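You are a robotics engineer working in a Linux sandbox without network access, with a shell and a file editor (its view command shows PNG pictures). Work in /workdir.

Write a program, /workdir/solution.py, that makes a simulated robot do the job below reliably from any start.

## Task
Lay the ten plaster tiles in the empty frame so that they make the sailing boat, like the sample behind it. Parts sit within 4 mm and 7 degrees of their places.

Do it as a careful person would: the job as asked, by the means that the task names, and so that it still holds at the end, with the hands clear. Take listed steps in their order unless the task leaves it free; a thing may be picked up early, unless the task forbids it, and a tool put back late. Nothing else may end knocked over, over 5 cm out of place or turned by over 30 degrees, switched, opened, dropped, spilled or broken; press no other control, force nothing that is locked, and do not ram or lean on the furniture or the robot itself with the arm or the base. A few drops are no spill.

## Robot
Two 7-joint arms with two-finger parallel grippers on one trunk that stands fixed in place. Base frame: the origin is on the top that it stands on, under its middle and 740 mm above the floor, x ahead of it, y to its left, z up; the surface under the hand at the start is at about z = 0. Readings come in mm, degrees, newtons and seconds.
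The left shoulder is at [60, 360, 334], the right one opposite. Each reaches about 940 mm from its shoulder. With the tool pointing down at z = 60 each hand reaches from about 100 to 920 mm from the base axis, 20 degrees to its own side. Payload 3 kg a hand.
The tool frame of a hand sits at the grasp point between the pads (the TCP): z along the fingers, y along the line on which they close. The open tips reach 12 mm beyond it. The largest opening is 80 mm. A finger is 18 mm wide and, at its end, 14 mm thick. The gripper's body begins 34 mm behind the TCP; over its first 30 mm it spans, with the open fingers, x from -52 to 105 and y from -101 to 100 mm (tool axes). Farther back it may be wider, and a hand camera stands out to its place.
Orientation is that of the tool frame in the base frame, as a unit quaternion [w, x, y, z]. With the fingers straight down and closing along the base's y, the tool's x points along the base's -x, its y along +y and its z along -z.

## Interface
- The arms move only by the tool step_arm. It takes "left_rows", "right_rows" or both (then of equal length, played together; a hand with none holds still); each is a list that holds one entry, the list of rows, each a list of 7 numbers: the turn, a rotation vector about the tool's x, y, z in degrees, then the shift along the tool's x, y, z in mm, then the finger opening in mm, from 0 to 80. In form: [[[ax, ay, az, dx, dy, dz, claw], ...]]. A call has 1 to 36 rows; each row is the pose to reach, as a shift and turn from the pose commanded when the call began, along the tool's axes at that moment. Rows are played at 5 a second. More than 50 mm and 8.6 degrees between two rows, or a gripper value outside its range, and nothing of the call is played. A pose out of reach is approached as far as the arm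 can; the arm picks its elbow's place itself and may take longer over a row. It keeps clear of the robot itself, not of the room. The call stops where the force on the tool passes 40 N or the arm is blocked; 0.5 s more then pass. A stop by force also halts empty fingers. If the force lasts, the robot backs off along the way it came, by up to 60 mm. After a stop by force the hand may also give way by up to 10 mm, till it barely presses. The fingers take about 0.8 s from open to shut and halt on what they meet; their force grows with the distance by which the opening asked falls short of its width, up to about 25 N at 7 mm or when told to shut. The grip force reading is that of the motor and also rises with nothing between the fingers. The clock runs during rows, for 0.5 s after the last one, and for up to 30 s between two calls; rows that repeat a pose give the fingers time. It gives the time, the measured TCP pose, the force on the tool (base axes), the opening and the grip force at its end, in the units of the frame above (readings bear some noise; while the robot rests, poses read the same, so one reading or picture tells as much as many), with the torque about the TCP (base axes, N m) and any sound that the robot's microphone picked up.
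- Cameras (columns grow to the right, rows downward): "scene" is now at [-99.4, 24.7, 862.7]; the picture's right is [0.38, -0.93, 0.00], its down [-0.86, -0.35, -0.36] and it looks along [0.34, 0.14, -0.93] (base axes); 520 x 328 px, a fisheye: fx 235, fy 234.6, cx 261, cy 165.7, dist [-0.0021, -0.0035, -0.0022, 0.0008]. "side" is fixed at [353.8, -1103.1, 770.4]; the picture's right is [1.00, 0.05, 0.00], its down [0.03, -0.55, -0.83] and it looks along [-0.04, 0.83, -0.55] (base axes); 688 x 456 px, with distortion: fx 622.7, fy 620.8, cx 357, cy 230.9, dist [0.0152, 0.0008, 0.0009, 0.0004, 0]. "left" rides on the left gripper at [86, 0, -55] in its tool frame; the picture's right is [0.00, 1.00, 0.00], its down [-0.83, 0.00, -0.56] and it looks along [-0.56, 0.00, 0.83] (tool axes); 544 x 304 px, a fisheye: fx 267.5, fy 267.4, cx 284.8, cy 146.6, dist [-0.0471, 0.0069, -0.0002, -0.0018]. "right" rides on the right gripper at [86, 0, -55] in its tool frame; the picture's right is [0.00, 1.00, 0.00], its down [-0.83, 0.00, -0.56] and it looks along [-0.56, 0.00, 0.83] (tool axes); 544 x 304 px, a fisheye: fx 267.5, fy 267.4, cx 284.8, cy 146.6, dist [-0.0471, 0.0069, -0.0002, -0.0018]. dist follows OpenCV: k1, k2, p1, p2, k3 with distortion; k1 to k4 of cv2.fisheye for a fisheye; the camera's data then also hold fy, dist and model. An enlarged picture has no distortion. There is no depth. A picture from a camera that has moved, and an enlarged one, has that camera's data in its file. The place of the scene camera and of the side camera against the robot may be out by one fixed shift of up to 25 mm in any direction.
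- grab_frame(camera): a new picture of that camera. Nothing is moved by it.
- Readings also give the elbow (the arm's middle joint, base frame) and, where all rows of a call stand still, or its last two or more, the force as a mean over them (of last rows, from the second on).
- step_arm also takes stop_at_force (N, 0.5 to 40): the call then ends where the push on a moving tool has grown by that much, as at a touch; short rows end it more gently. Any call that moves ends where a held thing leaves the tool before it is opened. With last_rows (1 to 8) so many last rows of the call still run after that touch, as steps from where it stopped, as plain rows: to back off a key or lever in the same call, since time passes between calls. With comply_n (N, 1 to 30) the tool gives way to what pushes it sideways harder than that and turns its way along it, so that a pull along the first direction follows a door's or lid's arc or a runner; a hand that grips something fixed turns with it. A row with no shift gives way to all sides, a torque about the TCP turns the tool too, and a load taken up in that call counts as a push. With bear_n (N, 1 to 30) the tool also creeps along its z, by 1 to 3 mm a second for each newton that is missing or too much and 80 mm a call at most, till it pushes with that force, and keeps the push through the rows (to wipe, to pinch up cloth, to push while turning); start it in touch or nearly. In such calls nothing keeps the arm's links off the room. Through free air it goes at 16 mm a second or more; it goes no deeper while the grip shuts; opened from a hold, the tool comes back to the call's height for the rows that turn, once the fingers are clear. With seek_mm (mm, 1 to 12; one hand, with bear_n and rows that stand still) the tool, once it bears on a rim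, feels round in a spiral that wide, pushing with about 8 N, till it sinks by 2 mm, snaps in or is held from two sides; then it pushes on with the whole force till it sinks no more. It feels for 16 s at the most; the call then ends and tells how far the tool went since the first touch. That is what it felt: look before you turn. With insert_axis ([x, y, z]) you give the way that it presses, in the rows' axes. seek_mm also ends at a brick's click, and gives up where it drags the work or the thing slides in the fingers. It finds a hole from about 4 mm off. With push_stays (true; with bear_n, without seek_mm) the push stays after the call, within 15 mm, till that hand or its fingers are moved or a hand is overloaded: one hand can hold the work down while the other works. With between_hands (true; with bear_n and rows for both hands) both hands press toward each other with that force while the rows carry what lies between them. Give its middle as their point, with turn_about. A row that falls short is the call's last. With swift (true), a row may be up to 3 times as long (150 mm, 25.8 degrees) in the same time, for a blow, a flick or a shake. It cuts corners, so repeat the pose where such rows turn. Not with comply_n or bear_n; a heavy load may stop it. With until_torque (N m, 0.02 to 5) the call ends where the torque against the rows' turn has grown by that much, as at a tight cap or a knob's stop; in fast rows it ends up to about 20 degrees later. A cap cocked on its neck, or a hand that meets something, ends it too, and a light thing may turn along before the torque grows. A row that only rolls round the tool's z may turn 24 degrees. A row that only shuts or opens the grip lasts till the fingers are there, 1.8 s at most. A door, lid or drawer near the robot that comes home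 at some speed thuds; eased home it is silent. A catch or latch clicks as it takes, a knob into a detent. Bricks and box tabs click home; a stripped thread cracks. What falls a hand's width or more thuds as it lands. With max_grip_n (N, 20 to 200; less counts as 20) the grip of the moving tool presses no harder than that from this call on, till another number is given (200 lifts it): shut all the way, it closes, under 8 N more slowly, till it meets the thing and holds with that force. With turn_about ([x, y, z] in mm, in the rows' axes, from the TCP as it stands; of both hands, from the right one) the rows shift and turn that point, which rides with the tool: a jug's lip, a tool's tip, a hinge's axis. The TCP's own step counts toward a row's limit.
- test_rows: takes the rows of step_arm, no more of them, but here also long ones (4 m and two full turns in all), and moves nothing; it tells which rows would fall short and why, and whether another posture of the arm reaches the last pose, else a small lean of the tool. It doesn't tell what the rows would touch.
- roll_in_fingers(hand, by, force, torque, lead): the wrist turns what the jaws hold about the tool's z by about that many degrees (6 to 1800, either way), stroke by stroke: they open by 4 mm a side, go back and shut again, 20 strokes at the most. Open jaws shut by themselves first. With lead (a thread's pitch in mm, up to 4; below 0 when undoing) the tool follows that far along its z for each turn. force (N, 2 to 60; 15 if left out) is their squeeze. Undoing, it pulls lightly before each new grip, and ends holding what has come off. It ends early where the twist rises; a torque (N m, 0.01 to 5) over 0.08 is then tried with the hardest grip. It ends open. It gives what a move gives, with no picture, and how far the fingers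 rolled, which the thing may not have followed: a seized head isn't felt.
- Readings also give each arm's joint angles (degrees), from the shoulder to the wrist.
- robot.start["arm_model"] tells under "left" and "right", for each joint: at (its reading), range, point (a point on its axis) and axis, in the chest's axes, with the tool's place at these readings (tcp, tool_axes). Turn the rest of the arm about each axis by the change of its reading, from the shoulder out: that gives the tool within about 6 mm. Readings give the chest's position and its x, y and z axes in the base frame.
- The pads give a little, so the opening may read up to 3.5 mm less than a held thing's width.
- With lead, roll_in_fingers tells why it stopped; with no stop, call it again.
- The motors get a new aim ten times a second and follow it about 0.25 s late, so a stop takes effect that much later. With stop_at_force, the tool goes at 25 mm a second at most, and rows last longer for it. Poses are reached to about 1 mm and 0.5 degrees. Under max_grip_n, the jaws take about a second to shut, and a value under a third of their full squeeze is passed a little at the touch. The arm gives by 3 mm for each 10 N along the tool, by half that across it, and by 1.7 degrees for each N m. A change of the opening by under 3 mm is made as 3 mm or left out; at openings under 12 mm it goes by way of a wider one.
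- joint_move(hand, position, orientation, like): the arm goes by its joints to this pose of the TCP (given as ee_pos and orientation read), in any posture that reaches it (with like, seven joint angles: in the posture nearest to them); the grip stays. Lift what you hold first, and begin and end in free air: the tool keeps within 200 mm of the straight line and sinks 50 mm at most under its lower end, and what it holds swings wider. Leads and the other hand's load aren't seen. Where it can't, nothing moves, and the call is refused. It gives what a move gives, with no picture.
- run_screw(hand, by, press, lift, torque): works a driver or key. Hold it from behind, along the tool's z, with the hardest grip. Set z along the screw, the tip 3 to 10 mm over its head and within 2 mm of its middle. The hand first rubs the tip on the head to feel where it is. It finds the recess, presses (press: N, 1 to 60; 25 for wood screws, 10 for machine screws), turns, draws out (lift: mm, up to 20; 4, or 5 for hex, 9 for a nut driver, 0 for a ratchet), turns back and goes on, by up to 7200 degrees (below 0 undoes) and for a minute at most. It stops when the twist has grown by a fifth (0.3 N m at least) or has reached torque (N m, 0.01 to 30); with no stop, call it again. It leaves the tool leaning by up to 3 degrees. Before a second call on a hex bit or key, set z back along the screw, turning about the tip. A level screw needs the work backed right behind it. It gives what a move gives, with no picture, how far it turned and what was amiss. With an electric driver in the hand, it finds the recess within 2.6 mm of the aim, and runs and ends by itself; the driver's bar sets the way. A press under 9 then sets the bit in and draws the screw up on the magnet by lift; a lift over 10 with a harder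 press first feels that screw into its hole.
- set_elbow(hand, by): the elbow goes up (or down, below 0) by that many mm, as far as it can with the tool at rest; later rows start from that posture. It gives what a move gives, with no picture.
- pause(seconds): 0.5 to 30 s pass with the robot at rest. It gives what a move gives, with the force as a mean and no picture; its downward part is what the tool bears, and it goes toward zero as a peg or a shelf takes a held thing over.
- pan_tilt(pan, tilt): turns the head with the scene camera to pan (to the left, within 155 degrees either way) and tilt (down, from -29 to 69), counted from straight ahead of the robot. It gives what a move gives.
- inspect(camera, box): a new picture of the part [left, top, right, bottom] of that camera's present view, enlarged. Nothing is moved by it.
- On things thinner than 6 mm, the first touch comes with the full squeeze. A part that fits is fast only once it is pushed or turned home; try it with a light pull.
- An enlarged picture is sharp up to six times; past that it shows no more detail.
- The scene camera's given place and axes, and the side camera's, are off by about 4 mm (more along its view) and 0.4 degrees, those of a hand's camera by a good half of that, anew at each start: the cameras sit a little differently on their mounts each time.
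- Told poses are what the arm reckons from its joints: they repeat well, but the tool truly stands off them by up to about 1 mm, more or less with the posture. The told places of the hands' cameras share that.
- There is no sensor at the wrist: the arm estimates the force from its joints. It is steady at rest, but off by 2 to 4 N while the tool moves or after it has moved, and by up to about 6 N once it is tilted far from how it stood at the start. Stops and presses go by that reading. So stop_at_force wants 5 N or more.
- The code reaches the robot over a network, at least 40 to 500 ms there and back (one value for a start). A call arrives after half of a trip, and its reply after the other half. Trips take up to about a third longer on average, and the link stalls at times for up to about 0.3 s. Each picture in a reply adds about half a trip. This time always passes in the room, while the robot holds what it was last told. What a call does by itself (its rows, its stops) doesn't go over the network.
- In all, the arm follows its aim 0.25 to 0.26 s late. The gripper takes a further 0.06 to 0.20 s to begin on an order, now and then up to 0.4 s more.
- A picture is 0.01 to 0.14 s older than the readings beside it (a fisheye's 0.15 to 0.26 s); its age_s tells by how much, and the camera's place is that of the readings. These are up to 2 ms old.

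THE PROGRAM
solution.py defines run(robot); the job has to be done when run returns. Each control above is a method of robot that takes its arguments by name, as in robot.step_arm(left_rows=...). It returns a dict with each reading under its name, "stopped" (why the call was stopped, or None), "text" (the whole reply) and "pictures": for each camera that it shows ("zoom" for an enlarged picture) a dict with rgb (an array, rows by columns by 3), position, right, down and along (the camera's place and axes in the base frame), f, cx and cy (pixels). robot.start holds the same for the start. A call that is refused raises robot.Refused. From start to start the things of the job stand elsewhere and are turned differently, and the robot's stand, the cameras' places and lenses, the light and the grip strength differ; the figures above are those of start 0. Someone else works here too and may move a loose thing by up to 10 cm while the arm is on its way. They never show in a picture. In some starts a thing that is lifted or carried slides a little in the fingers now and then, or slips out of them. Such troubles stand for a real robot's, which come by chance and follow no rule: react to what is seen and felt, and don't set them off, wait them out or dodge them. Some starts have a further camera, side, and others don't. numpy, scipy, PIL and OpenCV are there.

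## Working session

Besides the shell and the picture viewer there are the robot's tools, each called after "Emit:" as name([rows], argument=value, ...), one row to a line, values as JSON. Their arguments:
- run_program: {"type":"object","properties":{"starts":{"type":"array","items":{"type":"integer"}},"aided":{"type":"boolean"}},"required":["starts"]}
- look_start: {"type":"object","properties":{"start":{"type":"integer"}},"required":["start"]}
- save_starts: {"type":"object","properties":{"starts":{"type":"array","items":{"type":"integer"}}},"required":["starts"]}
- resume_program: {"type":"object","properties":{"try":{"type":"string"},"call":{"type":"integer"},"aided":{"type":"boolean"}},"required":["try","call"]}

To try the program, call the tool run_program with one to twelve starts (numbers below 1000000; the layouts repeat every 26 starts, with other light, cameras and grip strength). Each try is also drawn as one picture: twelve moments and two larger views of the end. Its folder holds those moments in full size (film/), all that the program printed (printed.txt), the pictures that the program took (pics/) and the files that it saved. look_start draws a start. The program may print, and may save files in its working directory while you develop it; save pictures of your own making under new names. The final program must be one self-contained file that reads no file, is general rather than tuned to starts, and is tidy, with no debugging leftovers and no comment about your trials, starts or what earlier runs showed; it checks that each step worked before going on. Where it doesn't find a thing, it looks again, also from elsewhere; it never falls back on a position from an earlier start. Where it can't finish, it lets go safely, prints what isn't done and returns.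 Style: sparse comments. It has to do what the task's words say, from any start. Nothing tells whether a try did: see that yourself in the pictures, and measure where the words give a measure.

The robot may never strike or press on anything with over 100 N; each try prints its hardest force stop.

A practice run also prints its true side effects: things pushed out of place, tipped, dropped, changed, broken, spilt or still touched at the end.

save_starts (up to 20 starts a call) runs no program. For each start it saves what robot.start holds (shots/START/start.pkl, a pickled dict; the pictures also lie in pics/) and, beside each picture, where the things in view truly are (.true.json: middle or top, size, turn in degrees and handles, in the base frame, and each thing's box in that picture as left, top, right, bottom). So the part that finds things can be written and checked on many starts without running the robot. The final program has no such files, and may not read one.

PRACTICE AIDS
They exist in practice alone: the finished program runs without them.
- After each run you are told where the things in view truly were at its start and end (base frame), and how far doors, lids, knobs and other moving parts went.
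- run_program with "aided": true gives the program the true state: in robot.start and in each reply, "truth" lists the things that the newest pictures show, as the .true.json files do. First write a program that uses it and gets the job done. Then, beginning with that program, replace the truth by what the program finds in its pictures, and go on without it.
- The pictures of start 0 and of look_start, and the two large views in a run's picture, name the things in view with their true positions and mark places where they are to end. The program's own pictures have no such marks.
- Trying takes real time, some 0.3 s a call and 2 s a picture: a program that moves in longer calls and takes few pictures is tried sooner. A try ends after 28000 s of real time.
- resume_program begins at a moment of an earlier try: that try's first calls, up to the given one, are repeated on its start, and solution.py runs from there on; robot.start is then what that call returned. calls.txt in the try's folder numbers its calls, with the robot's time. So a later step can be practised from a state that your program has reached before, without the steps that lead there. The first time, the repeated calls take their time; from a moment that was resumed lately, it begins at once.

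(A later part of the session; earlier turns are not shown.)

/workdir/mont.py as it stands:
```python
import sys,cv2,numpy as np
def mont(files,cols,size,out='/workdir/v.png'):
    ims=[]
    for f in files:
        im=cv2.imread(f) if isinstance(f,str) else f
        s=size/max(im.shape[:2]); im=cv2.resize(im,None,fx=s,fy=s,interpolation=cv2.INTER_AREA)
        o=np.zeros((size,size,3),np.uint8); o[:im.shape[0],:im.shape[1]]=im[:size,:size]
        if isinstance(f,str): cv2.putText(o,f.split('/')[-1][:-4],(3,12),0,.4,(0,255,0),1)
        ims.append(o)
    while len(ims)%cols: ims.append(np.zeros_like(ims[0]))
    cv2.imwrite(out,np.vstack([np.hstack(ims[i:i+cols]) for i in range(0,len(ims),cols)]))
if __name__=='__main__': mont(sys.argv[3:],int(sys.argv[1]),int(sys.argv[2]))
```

```bash
cd /workdir && ls -la . src dev runs && cat src/p0_parts.py && cat src/p1_vision.py
```

```text
.:
total 3804
drwxr-xr-x  8 agent agent    4096 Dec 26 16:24 .
drwxr-xr-x 22 root  root     4096 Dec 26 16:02 ..
-rw-r--r--  1 agent agent    6956 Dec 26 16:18 ba.py
-rw-r--r--  1 agent agent    2189 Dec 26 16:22 col1.py
drwxr-xr-x  2 agent agent    4096 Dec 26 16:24 dev
-rw-r--r--  1 agent agent     685 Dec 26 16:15 mont.py
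-rw-r--r--  1 agent agent    3238 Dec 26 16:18 part.py
drwxr-xr-x  2 agent agent    4096 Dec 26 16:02 pics
drwxr-xr-x 13 agent agent    4096 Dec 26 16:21 runs
drwxr-xr-x 28 agent agent    4096 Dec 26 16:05 shots
-rw-r--r--  1 agent agent    6707 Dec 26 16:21 solution.py
drwxr-xr-x  2 agent agent    4096 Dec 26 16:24 src
drwxr-xr-x  3 agent agent    4096 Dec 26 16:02 start0
-rw-r--r--  1 agent agent    1070 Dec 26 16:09 t1.py
-rw-r--r--  1 agent agent     559 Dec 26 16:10 t2.py
-rw-r--r--  1 agent agent    1486 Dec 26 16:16 t3.py
-rw-r--r--  1 agent agent    1890 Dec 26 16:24 t4.py
-rw-r--r--  1 agent agent     760 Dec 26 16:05 tab.py
-rw-r--r--  1 agent agent 2067486 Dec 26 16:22 v.png
-rw-r--r--  1 agent agent 1741250 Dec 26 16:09 v2.png

dev:
total 56
drwxr-xr-x 2 agent agent  4096 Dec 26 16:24 .
drwxr-xr-x 8 agent agent  4096 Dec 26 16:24 ..
-rw-r--r-- 1 agent agent  2040 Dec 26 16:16 T13.pkl
-rw-r--r-- 1 agent agent 15485 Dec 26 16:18 ba13.pkl
-rw-r--r-- 1 agent agent  2659 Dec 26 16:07 base.py
-rw-r--r-- 1 agent agent   959 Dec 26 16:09 cam.py
-rw-r--r-- 1 agent agent  1985 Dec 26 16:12 col.py
-rw-r--r-- 1 agent agent  1874 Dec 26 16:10 kin.py
-rw-r--r-- 1 agent agent  4283 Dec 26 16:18 layout.pkl
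-rw-r--r-- 1 agent agent  1246 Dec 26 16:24 util.py

runs:
total 52
drwxr-xr-x 13 agent agent 4096 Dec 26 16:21 .
drwxr-xr-x  8 agent agent 4096 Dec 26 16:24 ..
drwxr-xr-x  3 agent agent 4096 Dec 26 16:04 002_start1
drwxr-xr-x  4 agent agent 4096 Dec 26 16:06 004_start0
drwxr-xr-x  4 agent agent 4096 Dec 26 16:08 005_start0
drwxr-xr-x  4 agent agent 4096 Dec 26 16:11 006_start0
drwxr-xr-x  4 agent agent 4096 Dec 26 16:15 007_start13
drwxr-xr-x  4 agent agent 4096 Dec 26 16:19 008_start13
drwxr-xr-x  4 agent agent 4096 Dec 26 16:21 009_start1
drwxr-xr-x  4 agent agent 4096 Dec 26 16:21 009_start22
drwxr-xr-x  4 agent agent 4096 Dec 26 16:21 009_start3
drwxr-xr-x  4 agent agent 4096 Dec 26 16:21 009_start7
drwxr-xr-x  4 agent agent 4096 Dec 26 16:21 009_start9

src:
total 28
drwxr-xr-x 2 agent agent  4096 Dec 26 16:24 .
drwxr-xr-x 8 agent agent  4096 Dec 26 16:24 ..
-rw-r--r-- 1 agent agent  7286 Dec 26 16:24 p0_parts.py
-rw-r--r-- 1 agent agent 11669 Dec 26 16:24 p1_vision.py
"""Lay the ten tiles of the sailing-boat mosaic in the empty frame (mm, degrees, base frame)."""
import heapq
from itertools import product

import cv2
import numpy as np
from scipy.ndimage import gaussian_filter1d
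from scipy.optimize import least_squares
from scipy.spatial.transform import Rotation


# ---------------------------------------------------------------- poses and polygons

def rot(axis, deg):
    a = np.radians(np.asarray(deg, float))
    R = np.zeros(a.shape + (3, 3))
    i, j = (axis + 1) % 3, (axis + 2) % 3
    R[..., axis, axis] = 1
    R[..., i, i] = R[..., j, j] = np.cos(a)
    R[..., j, i] = np.sin(a)
    R[..., i, j] = -np.sin(a)
    return R


def pose(p=(0, 0, 0), R=np.eye(3)):
    T = np.eye(4)
    T[:3, :3], T[:3, 3] = R, p
    return T


def flat(x, y, yaw, z=0.0):
    return pose((x, y, z), rot(2, yaw))


def twist(v):
    return pose(v[:3], Rotation.from_rotvec(v[3:], degrees=True).as_matrix())


def untwist(T):
    return np.r_[T[:3, 3], Rotation.from_matrix(T[:3, :3]).as_rotvec(degrees=True)]


def carry(T, P):
    return np.asarray(P, float) @ T[:3, :3].T + T[:3, 3]


def raised(T, dz):
    return pose((0, 0, dz)) @ T


def yaw_of(T):
    return np.degrees(np.arctan2(T[1, 0], T[0, 0]))


def tilt_of(T):
    return np.degrees(np.arccos(min(1.0, abs(T[2, 2]))))


def wrap(deg):
    return (np.asarray(deg) + 180) % 360 - 180


def unit(v):
    return v / np.maximum(np.linalg.norm(v, axis=-1, keepdims=True), 1e-9)


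def at_height(xy, z):
    return np.c_[xy, np.full(len(xy), float(z))]


def rect(half_x, half_y):
    return np.array([(-1, -1), (1, -1), (1, 1), (-1, 1)]) * np.array([half_x, half_y], float)


def normals(poly):
    return unit(np.roll(poly, -1, 0) - poly)[:, ::-1] * (1, -1)


def grown(poly, by):
    n = normals(poly)
    m = np.roll(n, 1, 0)
    return poly + by * (n + m) / (1 + (n * m).sum(1))[:, None]


def hull(points):
    return cv2.convexHull(np.float32(points))[:, 0].astype(float)


def outside(poly, xy):
    """How far points lie outside a convex polygon (below zero inside)."""
    n = normals(poly)
    return (np.asarray(xy)[..., :2] @ n.T - (n * poly).sum(1)).max(-1)


def gap_between(a, b):
    """Clearance of two convex polygons (below zero where they overlap)."""
    return max(((q @ normals(p).T).min(0) - (normals(p) * p).sum(1)).max() for p, q in ((a, b), (b, a)))


def along_outline(poly, step, trim):
    """Points spread along the sides, with the sides' outward normals."""
    points, outs = [], []
    for a, b, n in zip(poly, np.roll(poly, -1, 0), normals(poly)):
        length = np.linalg.norm(b - a)
        t = np.linspace(trim, length - trim, max(2, int((length - 2 * trim) / step) + 1)) / length
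        points.append(a + t[:, None] * (b - a))
        outs.append(np.tile(n, (len(t), 1)))
    return np.vstack(points), np.vstack(outs)


def grid(poly, step):
    lo, hi = poly.min(0), poly.max(0)
    return np.array(list(product(np.arange(lo[0], hi[0], step), np.arange(lo[1], hi[1], step))))


# ---------------------------------------------------------------- the parts

SLAB, RELIEF, CHAMFER, JOINT = 14.0, 24.0, 0.55, 1.06
FLOOR, RIM = 12.0, 24.0
FRAME_OUT, FRAME_IN = rect(101, 80), rect(84.6, 63.6)
CLOUD = np.array([(-19.6, -2.3), (-18.2, -7.7), (-12.5, -10.3), (13.5, -10.3), (17.8, -7.5), (19.6, -2.8),
                  (15.7, 3.5), (7.8, 7.7), (-2.3, 10.3), (-9.3, 8.8), (-18.3, 1.5)])
FISH = np.array([(17.7, 0), (16.4, 2.9), (4.8, 8.3), (0.2, 7.9), (-8.8, 3.1), (-17.3, 7), (-17.3, -7),
                 (-8.8, -3.1), (0.2, -7.9), (4.8, -8.3), (16.4, -2.9)])
HEART = np.array([(0, -11), (10.8, 1), (11.6, 6), (8.7, 10), (4, 10.8), (0, 8.3), (-4, 10.8), (-8.7, 10),
                  (-11.6, 6), (-10.8, 1)])
SHELL = np.array([(-1.3, -8.4), (1.3, -8.4), (9, 0.5), (8.6, 3.8), (3.8, 8.7), (-3.8, 8.7), (-8.6, 3.8), (-9, 0.5)])
CABIN = np.array([(-20.5, 0), (-18.5, -5.2), (-13, -7.5), (13, -7.5), (18.5, -5.2), (20.5, 0), (18.5, 5.2),
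                  (13, 7.5), (-13, 7.5), (-18.5, 5.2)])


def rosette(corners, outer, inner):
    a = np.radians(90 + np.arange(2 * corners) * 180 / corners)
    return np.c_[np.cos(a), np.sin(a)] * np.tile([outer, inner], corners)[:, None]


class Tile:
    """A slab with a relief on top; its origin is under the middle of the relief."""

    def __init__(self, name, colour, cell, relief_colour, relief, middle):
        self.name, self.colour, self.relief_colour = name, colour, relief_colour
        self.outline = grown(np.array(cell, float), -JOINT / 2) - middle
        self.relief, self.knob = relief, hull(relief)
        self.home = pose((*middle, FLOOR))
        self.size = np.linalg.norm(self.outline, axis=1).max()
        self.rims = [(self.outline, SLAB)]

        inner = grid(self.outline, 3.5)
        inner = inner[(outside(self.outline, inner) < -1.5) & (outside(self.knob, inner) > 2)]
        top = np.array([p for p in grid(relief, 3.0) if cv2.pointPolygonTest(np.float32(relief), tuple(p), True) > 1.2])
        edge, out = along_outline(self.outline, 5, 2)
        self.marks = [(at_height(np.vstack([inner[::2], edge - 1.5 * out]), SLAB), colour, True),
                      (at_height(top, RELIEF), relief_colour, True),
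                      (np.vstack([at_height(edge + 3 * out, z) for z in (SLAB, 4)]), colour, False)]

    def solids(self, T):
        return [(T, self.outline, 0, SLAB), (T, self.knob, SLAB, RELIEF)]


def boat():
    def sea(x):
        return x, -35 + x * 3 / 84

    def deck(x):
        return x, -7.65 + x * 2.5 / 84

    top, fold = (8, 63), (-24, 26.85)
    return [
        Tile('orange-fish sea tile', 'navy', [sea(-84), (-84, -63), (-14, -63), sea(4)], 'orange', FISH * 0.89, (-44.1, -49.2)),
        Tile('white-fish sea tile', 'navy', [sea(4), (-14, -63), (84, -63), sea(84)], 'white', FISH, (39.6, -48.6)),
        Tile('shell wave tile', 'green', [deck(-84), sea(-84), sea(-36), deck(-56)], 'white', SHELL, (-64.8, -24.3)),
        Tile('star wave tile', 'green', [deck(58), sea(36), sea(84), deck(84)], 'peach', rosette(5, 10.2, 5.9), (65.1, -20.6)),
        Tile('hull tile', 'red', [deck(-56), sea(-36), sea(36), deck(58)], 'white', CABIN, (0.5, -20.4)),
        Tile('small-cloud sky tile', 'sky', [(-84, 31), deck(-84), deck(-56), fold], 'white', CLOUD * 0.787, (-61.4, 12.8)),
        Tile('large-cloud sky tile', 'sky', [(-84, 63), (-84, 31), fold, top], 'white', CLOUD, (-44.7, 48.0)),
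        Tile('sun sky tile', 'sky', [top, deck(58), deck(84), (84, 63)], 'yellow', rosette(8, 13.9, 13.9), (56.5, 34.1)),
        Tile('heart sail tile', 'white', [top, deck(-56), deck(8)], 'red', HEART, (-11.2, 11.5)),
        Tile('flower sail tile', 'yellow', [top, deck(8), deck(58)], 'white', rosette(6, 10.1, 8.2), (25.2, 10.3))]


TILES = boat()


def rim_marks():
    mid = along_outline(grown(FRAME_IN, 8), 10, 0)[0]
    edges = np.vstack([along_outline(grown(FRAME_IN, by), 20, 0)[0] for by in (2.5, 13.5)])
    beside = np.vstack([along_outline(poly, 12, 0)[0] for poly in (grown(FRAME_OUT, 4), grown(FRAME_IN, -5))])
    return [(at_height(np.vstack([mid, edges]), RIM), 'wood', True), (at_height(beside, RIM), 'wood', False)]


class Frame:
    name = 'frame'
    size = 129.0
    rims = [(FRAME_OUT, RIM), (FRAME_IN[::-1], RIM)]
    marks = rim_marks()


# ---------------------------------------------------------------- pictures

class View:
    """One picture with its camera; fix corrects the camera's told pose."""

    def __init__(self, picture, fix=np.eye(4)):
        self.rgb = np.float32(picture['rgb'])
        u, _, w = np.linalg.svd(np.array([picture[k] for k in ('right', 'down', 'along')], float).T)
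        self.told = pose(picture['position'], u @ w)
        self.T = self.told @ fix
        self.f = np.array([picture['f'], picture.get('fy', picture['f'])])
        self.centre = np.array([picture['cx'], picture['cy']])
        self.model, self.k = picture.get('model'), picture.get('dist')

    @property
    def eye(self):
        return self.T[:3, 3]

    def project(self, P):
        X = (np.asarray(P, float) - self.eye) @ self.T[:3, :3]
        xy, z, k = X[..., :2], X[..., 2:], self.k
        if self.model == 'fisheye':
            r = np.maximum(np.linalg.norm(xy, axis=-1, keepdims=True), 1e-9)
            a = np.minimum(np.arctan2(r, z), 1.45)
            xy = xy / r * a * (1 + k[0] * a ** 2 + k[1] * a ** 4 + k[2] * a ** 6 + k[3] * a ** 8)
        else:
            xy = xy / np.maximum(z, 1e-3)
            if k is not None:
                r2 = (xy ** 2).sum(-1, keepdims=True)
                xy = xy * (1 + k[0] * r2 + k[1] * r2 ** 2)
        return self.centre + self.f * xy

    def shows(self, P, border=2):
        uv = self.project(P)
        return ((uv > border) & (uv < np.array(self.rgb.shape[1::-1]) - 1 - border)).all(-1)

    def colours(self, P):
        uv = np.float32(self.project(P))
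        return cv2.remap(self.rgb, uv[..., 0], uv[..., 1], cv2.INTER_LINEAR, borderMode=cv2.BORDER_REPLICATE)


def hidden(eye, P, solids):
    """Which points have one of the convex prisms between them and the eye."""
    out = np.zeros(len(P), bool)
    for T, poly, low, high in solids:
        back = np.linalg.inv(T)
        a, b, side = carry(back, eye), carry(back, P), normals(poly)
        n = np.vstack([at_height(side, 0), (0, 0, 1), (0, 0, -1)])
        room = np.r_[(side * poly).sum(1), high, -low] - n @ a
        rate = (b - a) @ n.T
        rate[np.abs(rate) < 1e-9] = 1e-9
        t = room / rate
        enter, leave = np.where(rate < 0, t, 0).max(1), np.where(rate > 0, t, 1).min(1)
        out |= (enter < leave) & (enter < 0.995)
    return out


# Colours against the table top: red less green, blue less green, log brightness, and the spread of the first two.
PALETTE = {'table': (0, 0, -0.05, 0.045), 'wood': (0.2, -0.07, -0.4, 0.075), 'white': (-0.06, 0.09, 0.3, 0.06),
           'red': (0.64, 0.06, -0.35, 0.15), 'navy': (-0.28, 0.66, -0.42, 0.14), 'sky': (-0.26, 0.35, 0.08, 0.09),
           'green': (-0.55, 0.17, -0.32, 0.13), 'yellow': (0.19, -0.58, -0.03, 0.14),
           'orange': (0.44, -0.4, -0.1, 0.11), 'peach': (0.22, -0.11, 0.1, 0.08)}


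def tint(rgb, ground):
    c = (rgb + 2) / (ground + 2)
    mean = c.mean(-1)
    return (c[..., 0] - c[..., 1]) / mean, (c[..., 2] - c[..., 1]) / mean, np.log(mean)


def classify(rgb, ground):
    u, v, light = tint(rgb, ground)
    odds = {name: np.exp(-((u - a) ** 2 + (v - b) ** 2) / (2 * s * s) - (light - c) ** 2 / (2 * 0.27 ** 2))
            for name, (a, b, c, s) in PALETTE.items()}
    total = sum(odds.values()) + 0.01
    return {name: np.float32(p / total) for name, p in odds.items()}


class Chart:
    """A view laid flat on the plane of the slab tops, with each colour's likelihood."""

    def __init__(self, view, low, high, cell, blind=(), height=SLAB):
        self.view, self.low, self.cell, self.height = view, np.array(low, float), cell, height
        x, y = np.meshgrid(*(np.arange(a, b, cell) for a, b in zip(low, high)), indexing='ij')
        P = np.dstack([x, y, np.full_like(x, height)])
        self.rgb = cv2.GaussianBlur(view.colours(P), (0, 0), 0.7)
        self.seen = view.shows(P)
        if blind:
            coarse = P[::3, ::3]
            shade = hidden(view.eye, coarse.reshape(-1, 3), blind).reshape(coarse.shape[:2])
            self.seen &= ~np.kron(shade, np.ones((3, 3), bool))[:len(x), :x.shape[1]]
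        self.ground = self.table_colour()
        self.maps = {name: p * self.seen for name, p in classify(self.rgb, self.ground).items()}

    def table_colour(self):
        small, seen = self.rgb[::4, ::4], self.seen[::4, ::4]
        if seen.sum() < 20:
            return np.full_like(self.rgb, 128)
        u, v, light = tint(small, np.ones(3))
        beige = seen & (u > -0.05) & (u < 0.3) & (v < 0.02) & (v > -0.4) & (light > np.median(light[seen]) - 0.35)
        usual = ground = np.median(small[beige if beige.sum() > 20 else seen], 0)
        for _ in range(2):
            u, v, light = tint(small, ground)
            w = np.float32(seen * np.exp(-(u * u + v * v) / (2 * 0.045 ** 2) - light ** 2 / (2 * 0.4 ** 2)))[..., None]
            total = cv2.GaussianBlur(np.dstack([small * w, w]), (0, 0), 7 / self.cell)
            ground = (total[..., :3] + 0.01 * usual) / (total[..., 3:] + 0.01)
        return cv2.resize(np.float32(ground), self.rgb.shape[1::-1])

    def cells(self, P):
        eye = self.view.eye
        xy = eye[:2] + (P[..., :2] - eye[:2]) * (eye[2] - self.height) / (eye[2] - P[..., 2:])
        ij = np.rint((xy - self.low) / self.cell).astype(int)
        return tuple(np.clip(ij[..., k], 0, self.seen.shape[k] - 1) for k in (0, 1))

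    def place(self, i, j, z):
        eye = self.view.eye
        return eye[:2] + (self.low + self.cell * np.array([i, j]) - eye[:2]) * (eye[2] - z) / (eye[2] - self.height)

    def best(self, marks, xy, yaw, z, reach, step, swing, turn):
        """Best match of the colour marks on a grid of places and turns: score, xy, yaw."""
        shifts = np.arange(-reach, reach + 0.01, step)
        places = at_height(np.array(list(product(shifts, shifts))) + xy, z)
        yaws = yaw + np.arange(-swing, swing + 0.01, turn)
        score = np.ones((len(yaws), len(places)))
        for points, colour, wanted in marks:
            ij = self.cells((points @ rot(2, -yaws))[:, None] + places[:, None])
            seen = self.seen[ij].sum(-1)
            share = self.maps[colour][ij].sum(-1) / np.maximum(seen, 0.6 * len(points))
            score *= share if wanted else (1 - share) ** 2
        a, b = np.unravel_index(score.argmax(), score.shape)
        return score[a, b], places[b, :2], yaws[a]

    def match(self, thing, xy, yaw=0.0, reach=6, swing=180, z=0.0):
        step = max(3.0, reach / 6)
        turn = min(10, 600 / thing.size)
        _, xy, yaw = self.best(thing.marks, xy, yaw, z, reach, step, swing, turn)
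        score, xy, yaw = self.best(thing.marks, xy, yaw, z, step, step / 3, turn, turn / 4)
        return score, flat(*xy, yaw, z)

    def blur(self, colour, mm):
        return cv2.GaussianBlur(self.maps[colour], (0, 0), mm / self.cell)

    def peaks(self, heat, count, apart, floor):
        for _ in range(count):
            i, j = np.unravel_index(heat.argmax(), heat.shape)
            if heat[i, j] < floor:
                return
            cv2.circle(heat, (int(j), int(i)), int(apart / self.cell), 0, -1)
            yield i, j

    def find_tile(self, tile, z=0.0):
        heat = self.blur(tile.relief_colour, 4) * self.blur(tile.colour, 11)
        return [self.match(tile, self.place(i, j, z + RELIEF), z=z) for i, j in self.peaks(heat, 4, 22, 0.04)]

    def find_frame(self):
        a = np.hypot(*np.ogrid[-110:110:self.cell, -110:110:self.cell])
        ring = np.float32((a > 64) & (a < 110))
        heat = cv2.filter2D(self.maps['wood'], -1, ring / ring.sum(), borderType=cv2.BORDER_CONSTANT)
        return [self.match(Frame, self.place(i, j, RIM), reach=24, swing=90) for i, j in self.peaks(heat, 3, 70, 0.1)]


def edge_rays(view, thing, T, reach, blind):
    """Where the picture shows the thing's top edges: model points, their directions, and the rays to what is seen."""
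    found = []
    for poly, z in thing.rims:
        xy, out = along_outline(poly, max(2.5, thing.size / 25), 4.5)
        eye = carry(np.linalg.inv(T), view.eye)
        lean = ((eye[:2] - xy) * out).sum(1) / (eye[2] - z)
        X, N = at_height(xy, z - CHAMFER), at_height(out, 0)
        X[lean < -1] += CHAMFER * ((0, 0, 1) - N[lean < -1])
        found.append((X, N, lean))
    X, N, lean = (np.concatenate(part) for part in zip(*found))
    D = np.cross((0, 0, 1), N)
    P, out, run = carry(T, X), N @ T[:3, :3].T, D @ T[:3, :3].T
    uv = view.project(P)
    along, across = view.project(P + run) - uv, view.project(P + out) - uv
    scale = np.abs(along[:, 0] * across[:, 1] - along[:, 1] * across[:, 0]) / np.maximum(np.linalg.norm(along, axis=1), 1e-6)
    keep = view.shows(P, 5) & (scale > 0.3)
    for side in (-1, 1):
        keep &= ~hidden(view.eye, P + side * (0.6 + reach / 2) * out, blind)
    # A side face that is only a few pixels wide blurs into the edge.
    facing = lean > 0.03
    keep &= ~facing | (lean * 11 * scale > 3)
    if keep.sum() < 4:
        return None
    X, D, P, out, run, scale, facing = (a[keep] for a in (X, D, P, out, run, scale, facing))

    step = np.maximum(0.5 / scale, reach / 40)
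    k = np.arange(-48, 49)
    line = P[:, None] + (step[:, None] * k)[..., None] * out[:, None]
    profile = np.mean([view.colours(line + t * run[:, None]) for t in np.linspace(-1.2, 1.2, 7)], 0)
    light = profile.mean(-1) + 8
    falls = -gaussian_filter1d(np.log(light), 1.7, axis=1, order=1)
    hue = np.linalg.norm(gaussian_filter1d(profile / light[..., None], 1.7, axis=1, order=1), axis=-1)
    power = np.where(facing[:, None], falls, np.hypot(hue, 0.3 * falls))
    span = np.maximum(reach / step, 4)[:, None]
    peak = (power >= np.roll(power, 1, 1)) & (power > np.roll(power, -1, 1)) & (np.abs(k) <= span)
    rank = np.where(peak, power * np.exp(-0.5 * (k / span) ** 2), 0)
    i, rows = np.clip(rank.argmax(1), 1, len(k) - 2), np.arange(len(P))
    a, b, c = (power[rows, i + d] for d in (-1, 0, 1))
    offset = (k[i] + np.clip(0.5 * (a - c) / np.minimum(a - 2 * b + c, -1e-9), -1, 1)) * step
    rays = unit(P + offset[:, None] * out - view.eye)
    noise = np.hypot(0.1, 0.25 / scale)
    return X, D, rays, np.tile(view.eye, (len(X), 1)), noise, rank.max(1) > 0.003


def fit(views, thing, T0, spread, reaches=(3, 1.5, 0.8), blind=()):
    """Pose from the top edges, near T0 by the given spreads: pose, share of edges that agree, its uncertainty."""
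    x, spread = np.zeros(6), np.array(spread, float)
    share, doubt = 0.0, spread
    for reach in reaches:
        T = T0 @ twist(x)
        own = [(T, thing.knob, SLAB, RELIEF)] if isinstance(thing, Tile) else []
        parts = [edge_rays(view, thing, T, reach, list(blind) + own) for view in views]
        parts = [part for part in parts if part]
        if not parts:
            return T0, 0.0, spread
        X, D, rays, eyes, noise, good = (np.concatenate(part) for part in zip(*parts))

        def misses(x):
            T = T0 @ twist(x)
            sight = carry(T, X) - eyes
            return (unit(np.cross(sight, D @ T[:3, :3].T)) * rays).sum(1) * np.linalg.norm(sight, axis=1)

        for width in (1.0, 0.6, 0.35, 0.25):
            r = misses(x)
            J = np.stack([(misses(x + 1e-3 * e) - r) / 1e-3 for e in np.eye(6)], 1)
            w = good / (1 + (r / np.maximum(width * reach, noise)) ** 2) ** 2 / (3 * noise) ** 2
            H = J.T @ (J * w[:, None]) + np.diag(spread ** -2)
            x -= np.linalg.solve(H, J.T @ (w * r) + x / spread ** 2)
        share = np.mean(good & (np.abs(misses(x)) < 2.2 * noise))
        doubt = np.sqrt(np.diag(np.linalg.inv(H)))
    return T0 @ twist(x), share, doubt
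```

```bash
cd /workdir && cat dev/kin.py dev/col.py dev/base.py dev/util.py && cat t4.py
```

```text
import numpy as np
def rot(axis,deg):
    a=np.radians(np.asarray(deg,float)); c,s=np.cos(a),np.sin(a)
    R=np.zeros(a.shape+(3,3)); i,j=(axis+1)%3,(axis+2)%3
    R[...,axis,axis]=1; R[...,i,i]=R[...,j,j]=c; R[...,j,i]=s; R[...,i,j]=-s
    return R
LO=np.array([-164,-99,-164,6,-164,-33,-209.]); HI=np.array([164,99,164,174,164,179,119.])
SH=np.array([60,-360,334.])
LINK=np.array([[0,0,0],[0,0,0],[82.5,0,316],[-82.5,0,384],[0,0,0],[-88,0,0],[0,0,207.]])
MIR={'right':np.array([1,1,1.]),'left':np.array([1,-1,1.])}
def chain(q):
    q=np.asarray(q,float); R=np.eye(3); p=np.broadcast_to(SH,q.shape[:-1]+(3,)); out=[]
    for i in range(7):
        R=R@rot(1 if i%2 else 2,q[...,i]); out.append((p,R)); p=p+R@LINK[i]
    out.append((p,R)); return out
def fk(h,q):
    p,R=chain(q)[-1]; m=MIR[h]; return p*m,R*np.outer(m,m)
def wrap(a): return (np.asarray(a)+180)%360-180
def ik(h,p,R,j7=np.arange(-205,116,2.),margin=4):
    m=MIR[h]; p=np.asarray(p)*m; R=R*np.outer(m,m)
    R6=R@rot(2,-j7); V=p-207*R[:,2]+88*R6[:,:,0]-SH
    l1,l2=np.hypot(82.5,316),np.hypot(82.5,384)
    c=((V*V).sum(1)-l1*l1-l2*l2)/(2*l1*l2)
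    with np.errstate(invalid='ignore'):
        j4=np.degrees(np.arccos(c)+np.arctan2(82.5,316)+np.arctan2(82.5,384))
        V4=rot(1,-j4)@LINK[2]+LINK[3]; V6=np.einsum('nij,ni->nj',R6,V)
        s5=np.degrees(np.arcsin(-V6[:,1]/V4[:,0]))
    out=[]
    for j5 in (s5,wrap(180-s5)):
        j6=wrap(np.degrees(np.arctan2(V4[:,0]*np.cos(np.radians(j5)),V4[:,2])-np.arctan2(V6[:,0],V6[:,2])))
        R3=R6@rot(1,-j6)@rot(2,-j5)@rot(1,-j4)
        j1=np.degrees(np.arctan2(R3[:,1,2],R3[:,0,2])); j2=np.degrees(np.arccos(np.clip(R3[:,2,2],-1,1))); j3=np.degrees(np.arctan2(R3[:,2,1],-R3[:,2,0]))
        out+=[np.c_[j1,j2,j3,j4,j5,j6,j7],np.c_[wrap(j1+180),-j2,wrap(j3+180),j4,j5,j6,j7]]
    q=np.vstack(out)
    return q[((q>LO+margin)&(q<HI-margin)).all(1)]
BALLS=np.array([
 [0,0,-80,0,56],[0,0,-30,0,60],[0,0,-20,-70,58],[0,0,0,-120,58],[0,0,0,-170,60],
 [1,0,30,0,58],[1,0,80,0,56],[1,0,20,70,56],[1,0,0,120,56],[1,0,0,170,56],
 [2,0,0,216,58],[2,30,20,270,55],[2,82,60,316,53],[2,82,20,316,54],
 [3,0,-20,0,54],[3,0,-60,0,53],[3,-50,-20,35,54],[3,-82,0,95,56],
 [4,0,0,-230,55],[4,0,45,-180,45],[4,0,75,-130,35],[4,0,88,-75,35],[4,0,82,0,48],[4,0,30,0,48],
 [5,0,-5,0,48],[5,-44,0,0,48],[5,-88,0,-35,46],[5,-88,0,15,46],
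 [7,0,0,-137,46],[7,0,-58,-122,30],[7,0,55,-110,26]]+
 [[7,0,y,z,r] for y in (-80,-48,-16,16,48,80) for z,r in ((-88,31),(-56,25))]+
 [[7,86,0,-55,22],[7,52,0,-75,14],[7,-38,0,-60,24]],float)
BL=BALLS[:,0].astype(int); BR=BALLS[:,4]
def balls(h,q):
    c=chain(q); out=np.empty(np.shape(q)[:-1]+(len(BALLS),3))
    for i in set(BL):
        p,R=c[i]; k=BL==i
        out[...,k,:]=p[...,None,:]+BALLS[k,1:4]@np.swapaxes(R,-1,-2)
    return out*MIR[h]
def seg_dist(P,a,b):
    a=np.array(a,float); d=np.array(b,float)-a
    t=np.clip((P-a)@d/(d@d),0,1)
    return np.linalg.norm(P-a-t[...,None]*d,axis=-1)
def box_dist(P,lo,hi):
    d=np.maximum(np.array(lo)-P,P-np.array(hi))
    return np.linalg.norm(np.maximum(d,0),axis=-1)+np.minimum(d.max(-1),0)
def clear(h,q,other,sample,wall):
    B=balls(h,q); mov=BL>=2; P=B[...,mov,:]; r=BR[mov]
    d=np.minimum(seg_dist(P,[0,0,0],[-160,0,800])-25,box_dist(P,[-60,-50,0],[75,50,120]))
    for y in (-360,360): d=np.minimum(d,np.minimum(box_dist(P,[-95,y-95,0],[135,y+95,60]),seg_dist(P,[40,y,60],[60,y,140])-75))
    d=np.minimum(d,np.minimum(wall-P[...,1],770-P[...,0]))
    L=(P-np.r_[sample[:2],0])@rot(2,sample[2])
    d=np.minimum(d,box_dist(L,[-101,-66,0],[101,66,185]))
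    d=(d-r).min(-1)
    O=balls('left' if h=='right' else 'right',other)
    d=np.minimum(d,(np.linalg.norm(B[...,:,None,:]-O,axis=-1)-BR[:,None]-BR).min((-1,-2)))
    a,b=BL<=1,BL>=5
    return np.minimum(d,(np.linalg.norm(B[...,a,None,:]-B[...,None,b,:],axis=-1)-BR[a,None]-BR[b]).min((-1,-2)))
import numpy as np, cv2, pickle
from scipy.spatial.transform import Rotation as Rot

def quat_R(q): return Rot.from_quat([q[1],q[2],q[3],q[0]]).as_matrix()
DOWN=np.diag([-1.,1.,-1.])
def Rz(a): return Rot.from_euler('z',a,degrees=True).as_matrix()
def Ry(a): return Rot.from_euler('y',a,degrees=True).as_matrix()
CAM=np.array([86.,0,-55])
class Bot:
    def __init__(s,robot):
        s.r=robot; s.last=robot.start; s.n=0
        s.grip={'left':80,'right':80}
    def pose(s,h): return np.array(s.last[h+'_ee_pos'],float),quat_R(s.last[h+'_orientation'])
    def rows(s,h,p,R,g,step=45,turn=8):
        p0,R0=s.pose(h)
        d=R0.T@(np.array(p,float)-p0); rv=Rot.from_matrix(R0.T@R).as_rotvec(degrees=True)
        n=int(max(1,np.ceil(np.linalg.norm(d)/step),np.ceil(np.linalg.norm(rv)/turn)))
        return [[*map(float,rv*k/n),*map(float,d*k/n),float(g)] for k in range(1,n+1)]
    def move(s,h,p,R,g=None,step=45,**kw):
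        if g is not None: s.grip[h]=g
        rows=s.rows(h,p,R,s.grip[h],step)
        rows=(rows+[rows[-1]])[:36]
        s.last=s.r.step_arm(**{h+'_rows':[rows]},**kw)
        print('move',h,np.round(p,1),'->',s.last[h+'_ee_pos'],s.last['stopped'],list(s.last['pictures']),s.last['time'])
        return s.last
    def save(s,name,rep):
        pickle.dump(rep,open(name+'.pkl','wb'))
        for c,p in rep['pictures'].items():
            cv2.imwrite(f'{name}_{c}.png',p['rgb'][:,:,::-1])
    def look(s,h,target,dist,yaw=0,pitch=0,g=None):
        # camera axis through target; pitch 34 = camera straight down
        R=Rz(yaw)@Ry(pitch)@DOWN
        along=R@np.array([-0.56,0,0.83])
        return s.move(h,np.array(target)-along*dist-R@CAM,R,g)
    def fish(s,h,P):
        c=s.r.start['pictures'][h]
        p,R=s.pose(h)
        A=R@np.array([[0,1,0],[-0.8275,0,-0.5614],[-0.5614,0,0.8275]]).T
        X=(np.atleast_2d(P)-(p+R@CAM))@A
        r=np.hypot(X[:,0],X[:,1]); th=np.arctan2(r,X[:,2]); k=c['dist']
        td=th*(1+k[0]*th**2+k[1]*th**4+k[2]*th**6+k[3]*th**8)
        return np.c_[c['cx']+c['f']*td*X[:,0]/np.maximum(r,1e-9),c['cy']+c['fy']*td*X[:,1]/np.maximum(r,1e-9)]
    def zoom(s,h,c,rad,name,z=(0,24)):
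        P=np.array([[c[0]+rad*np.cos(a),c[1]+rad*np.sin(a),zz] for a in np.arange(0,6.3,.4) for zz in z])
        uv=s.fish(h,P); H,W=s.r.start['pictures'][h]['rgb'].shape[:2]
        box=[int(max(0,uv[:,0].min())),int(max(0,uv[:,1].min())),int(min(W,uv[:,0].max()+1)),int(min(H,uv[:,1].max()+1))]
        r=s.r.inspect(camera=h,box=box); r['hand']=h; r['pose']=s.pose(h); r['box']=box
        s.save(name,r); z=r['pictures']['zoom']; print(name,box,r['text'][:30],z['f'],z['cx'],z['cy'],z['rgb'].shape)
import glob,json,pickle,sys,time
import numpy as np, cv2
sys.path.insert(0,'/workdir')
from mont import mont
np.set_printoptions(precision=2,suppress=True,linewidth=200)
def load(*parts):
    g={}
    exec(compile(''.join(open(f).read() for f in sorted(glob.glob('/workdir/src/p*.py')) if not parts or f.split('/')[-1][1] in parts),'SRC','exec'),g); return g
KEY=['sea85','sea95','wave45','wave44','hull108','sky56','sky88','sky73','sail60','sail47']
def truth(s):
    T={}
    for f in glob.glob(f'/workdir/shots/{s%26}/pics/*.true.json'):
        for t in json.load(open(f))['things']: T[t['name'].split()[0]+str(int(t['size'][0]))]=t
    return T
def tile_pose(g,i,t):
    tile=g['TILES'][i]; o=g['grown'](g['grown'](tile.outline,-1.5),0); c=(o.min(0)+o.max(0))/2
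    return g['flat'](*t['centre'][:2],t['yaw'])@g['pose']((*-c,0))
def draw(g,view,items,z=2):
    im=cv2.resize(np.uint8(view.rgb)[:,:,::-1],None,fx=z,fy=z,interpolation=cv2.INTER_CUBIC)
    for thing,T in items:
        for poly,h in thing.rims:
            for p in view.project(g['carry'](T,g['at_height'](g['along_outline'](poly,4,0)[0],h-.55))):
                if np.abs(p).max()<3000: cv2.circle(im,tuple(int(round(v)) for v in (p+.5)*z-.5),1,(0,255,0),-1)
    return im
import sys; sys.path.insert(0,'dev')
from util import *
g=load('0','1'); globals().update(g)
P,cams=pickle.load(open('dev/ba13.pkl','rb'))
from scipy.spatial.transform import Rotation as Rot
fix={h:pose(P[h][3:],Rot.from_rotvec(P[h][:3],degrees=True).as_matrix().T) for h in('left','right')}
def V(n):
    r=pickle.load(open(f'runs/007_start13/{n}.pkl','rb')); return View(r['pictures']['zoom'],fix[r['hand']])
T=truth(13); F=flat(275.4,107.5,-80)
for n in sorted(glob.glob('runs/007_start13/frame*.pkl')):
    v=V(n.split('/')[-1][:-4]); t=time.time(); A,sh,d=fit([v],Frame,F,[3,3,3,1,1,2]); print(untwist(np.linalg.inv(F)@A),sh,d,time.time()-t)
for i,k in enumerate(KEY):
    for n in sorted(glob.glob(f'runs/007_start13/{k}*.pkl')):
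        v=V(n.split('/')[-1][:-4]); T0=tile_pose(g,i,T[k]); t=time.time()
        c=Chart(v,T0[:2,3]-90,T0[:2,3]+90,1.0); sc,A=max(c.find_tile(TILES[i]),key=lambda m:m[0],default=(0,T0))
        B,sh,d=fit([v],TILES[i],A,[3,3,.01,.01,.01,5]); print(n[17:],round(sc,2),untwist(np.linalg.inv(T0)@A)[[0,1,5]],untwist(np.linalg.inv(T0)@B)[[0,1,5]],round(sh,2),d[[0,1,5]],round(time.time()-t,2))
S=T['sample202']; S0=flat(*S['centre'][:2],S['yaw']); v=V('sample_left0'); c=Chart(v,[350,-50],[1000,500],1.5)
marks=[(carry(t.home,p),col,w) for t in TILES for p,col,w in t.marks[:2]]
best=max((np.mean([c.maps[col][c.cells(carry(S0@pose((0,y,z),rot(0,a)),p[::3]))].mean() for p,col,w in marks]),y,z,a) for y in range(-30,40,3) for z in range(80,120,3) for a in range(46,68,3)); print(best)
class Pl: size=129; rims=[(FRAME_OUT,RIM)]
A,sh,d=fit([V(f'sample_left{i}') for i in range(4)],Pl,S0@pose((0,best[1],best[2]),rot(0,best[3])),[5,5,5,3,3,3],(5,3,2,1)); print(untwist(np.linalg.inv(S0)@A),sh,d)
for t in TILES[::2]:
    B,sh,d=fit([V(f'sample_left{i}') for i in range(5)],t,A@t.home,[2,2,2,.01,.01,.01],(2,1,1)); print(untwist(np.linalg.inv(A@t.home)@B),sh)
```

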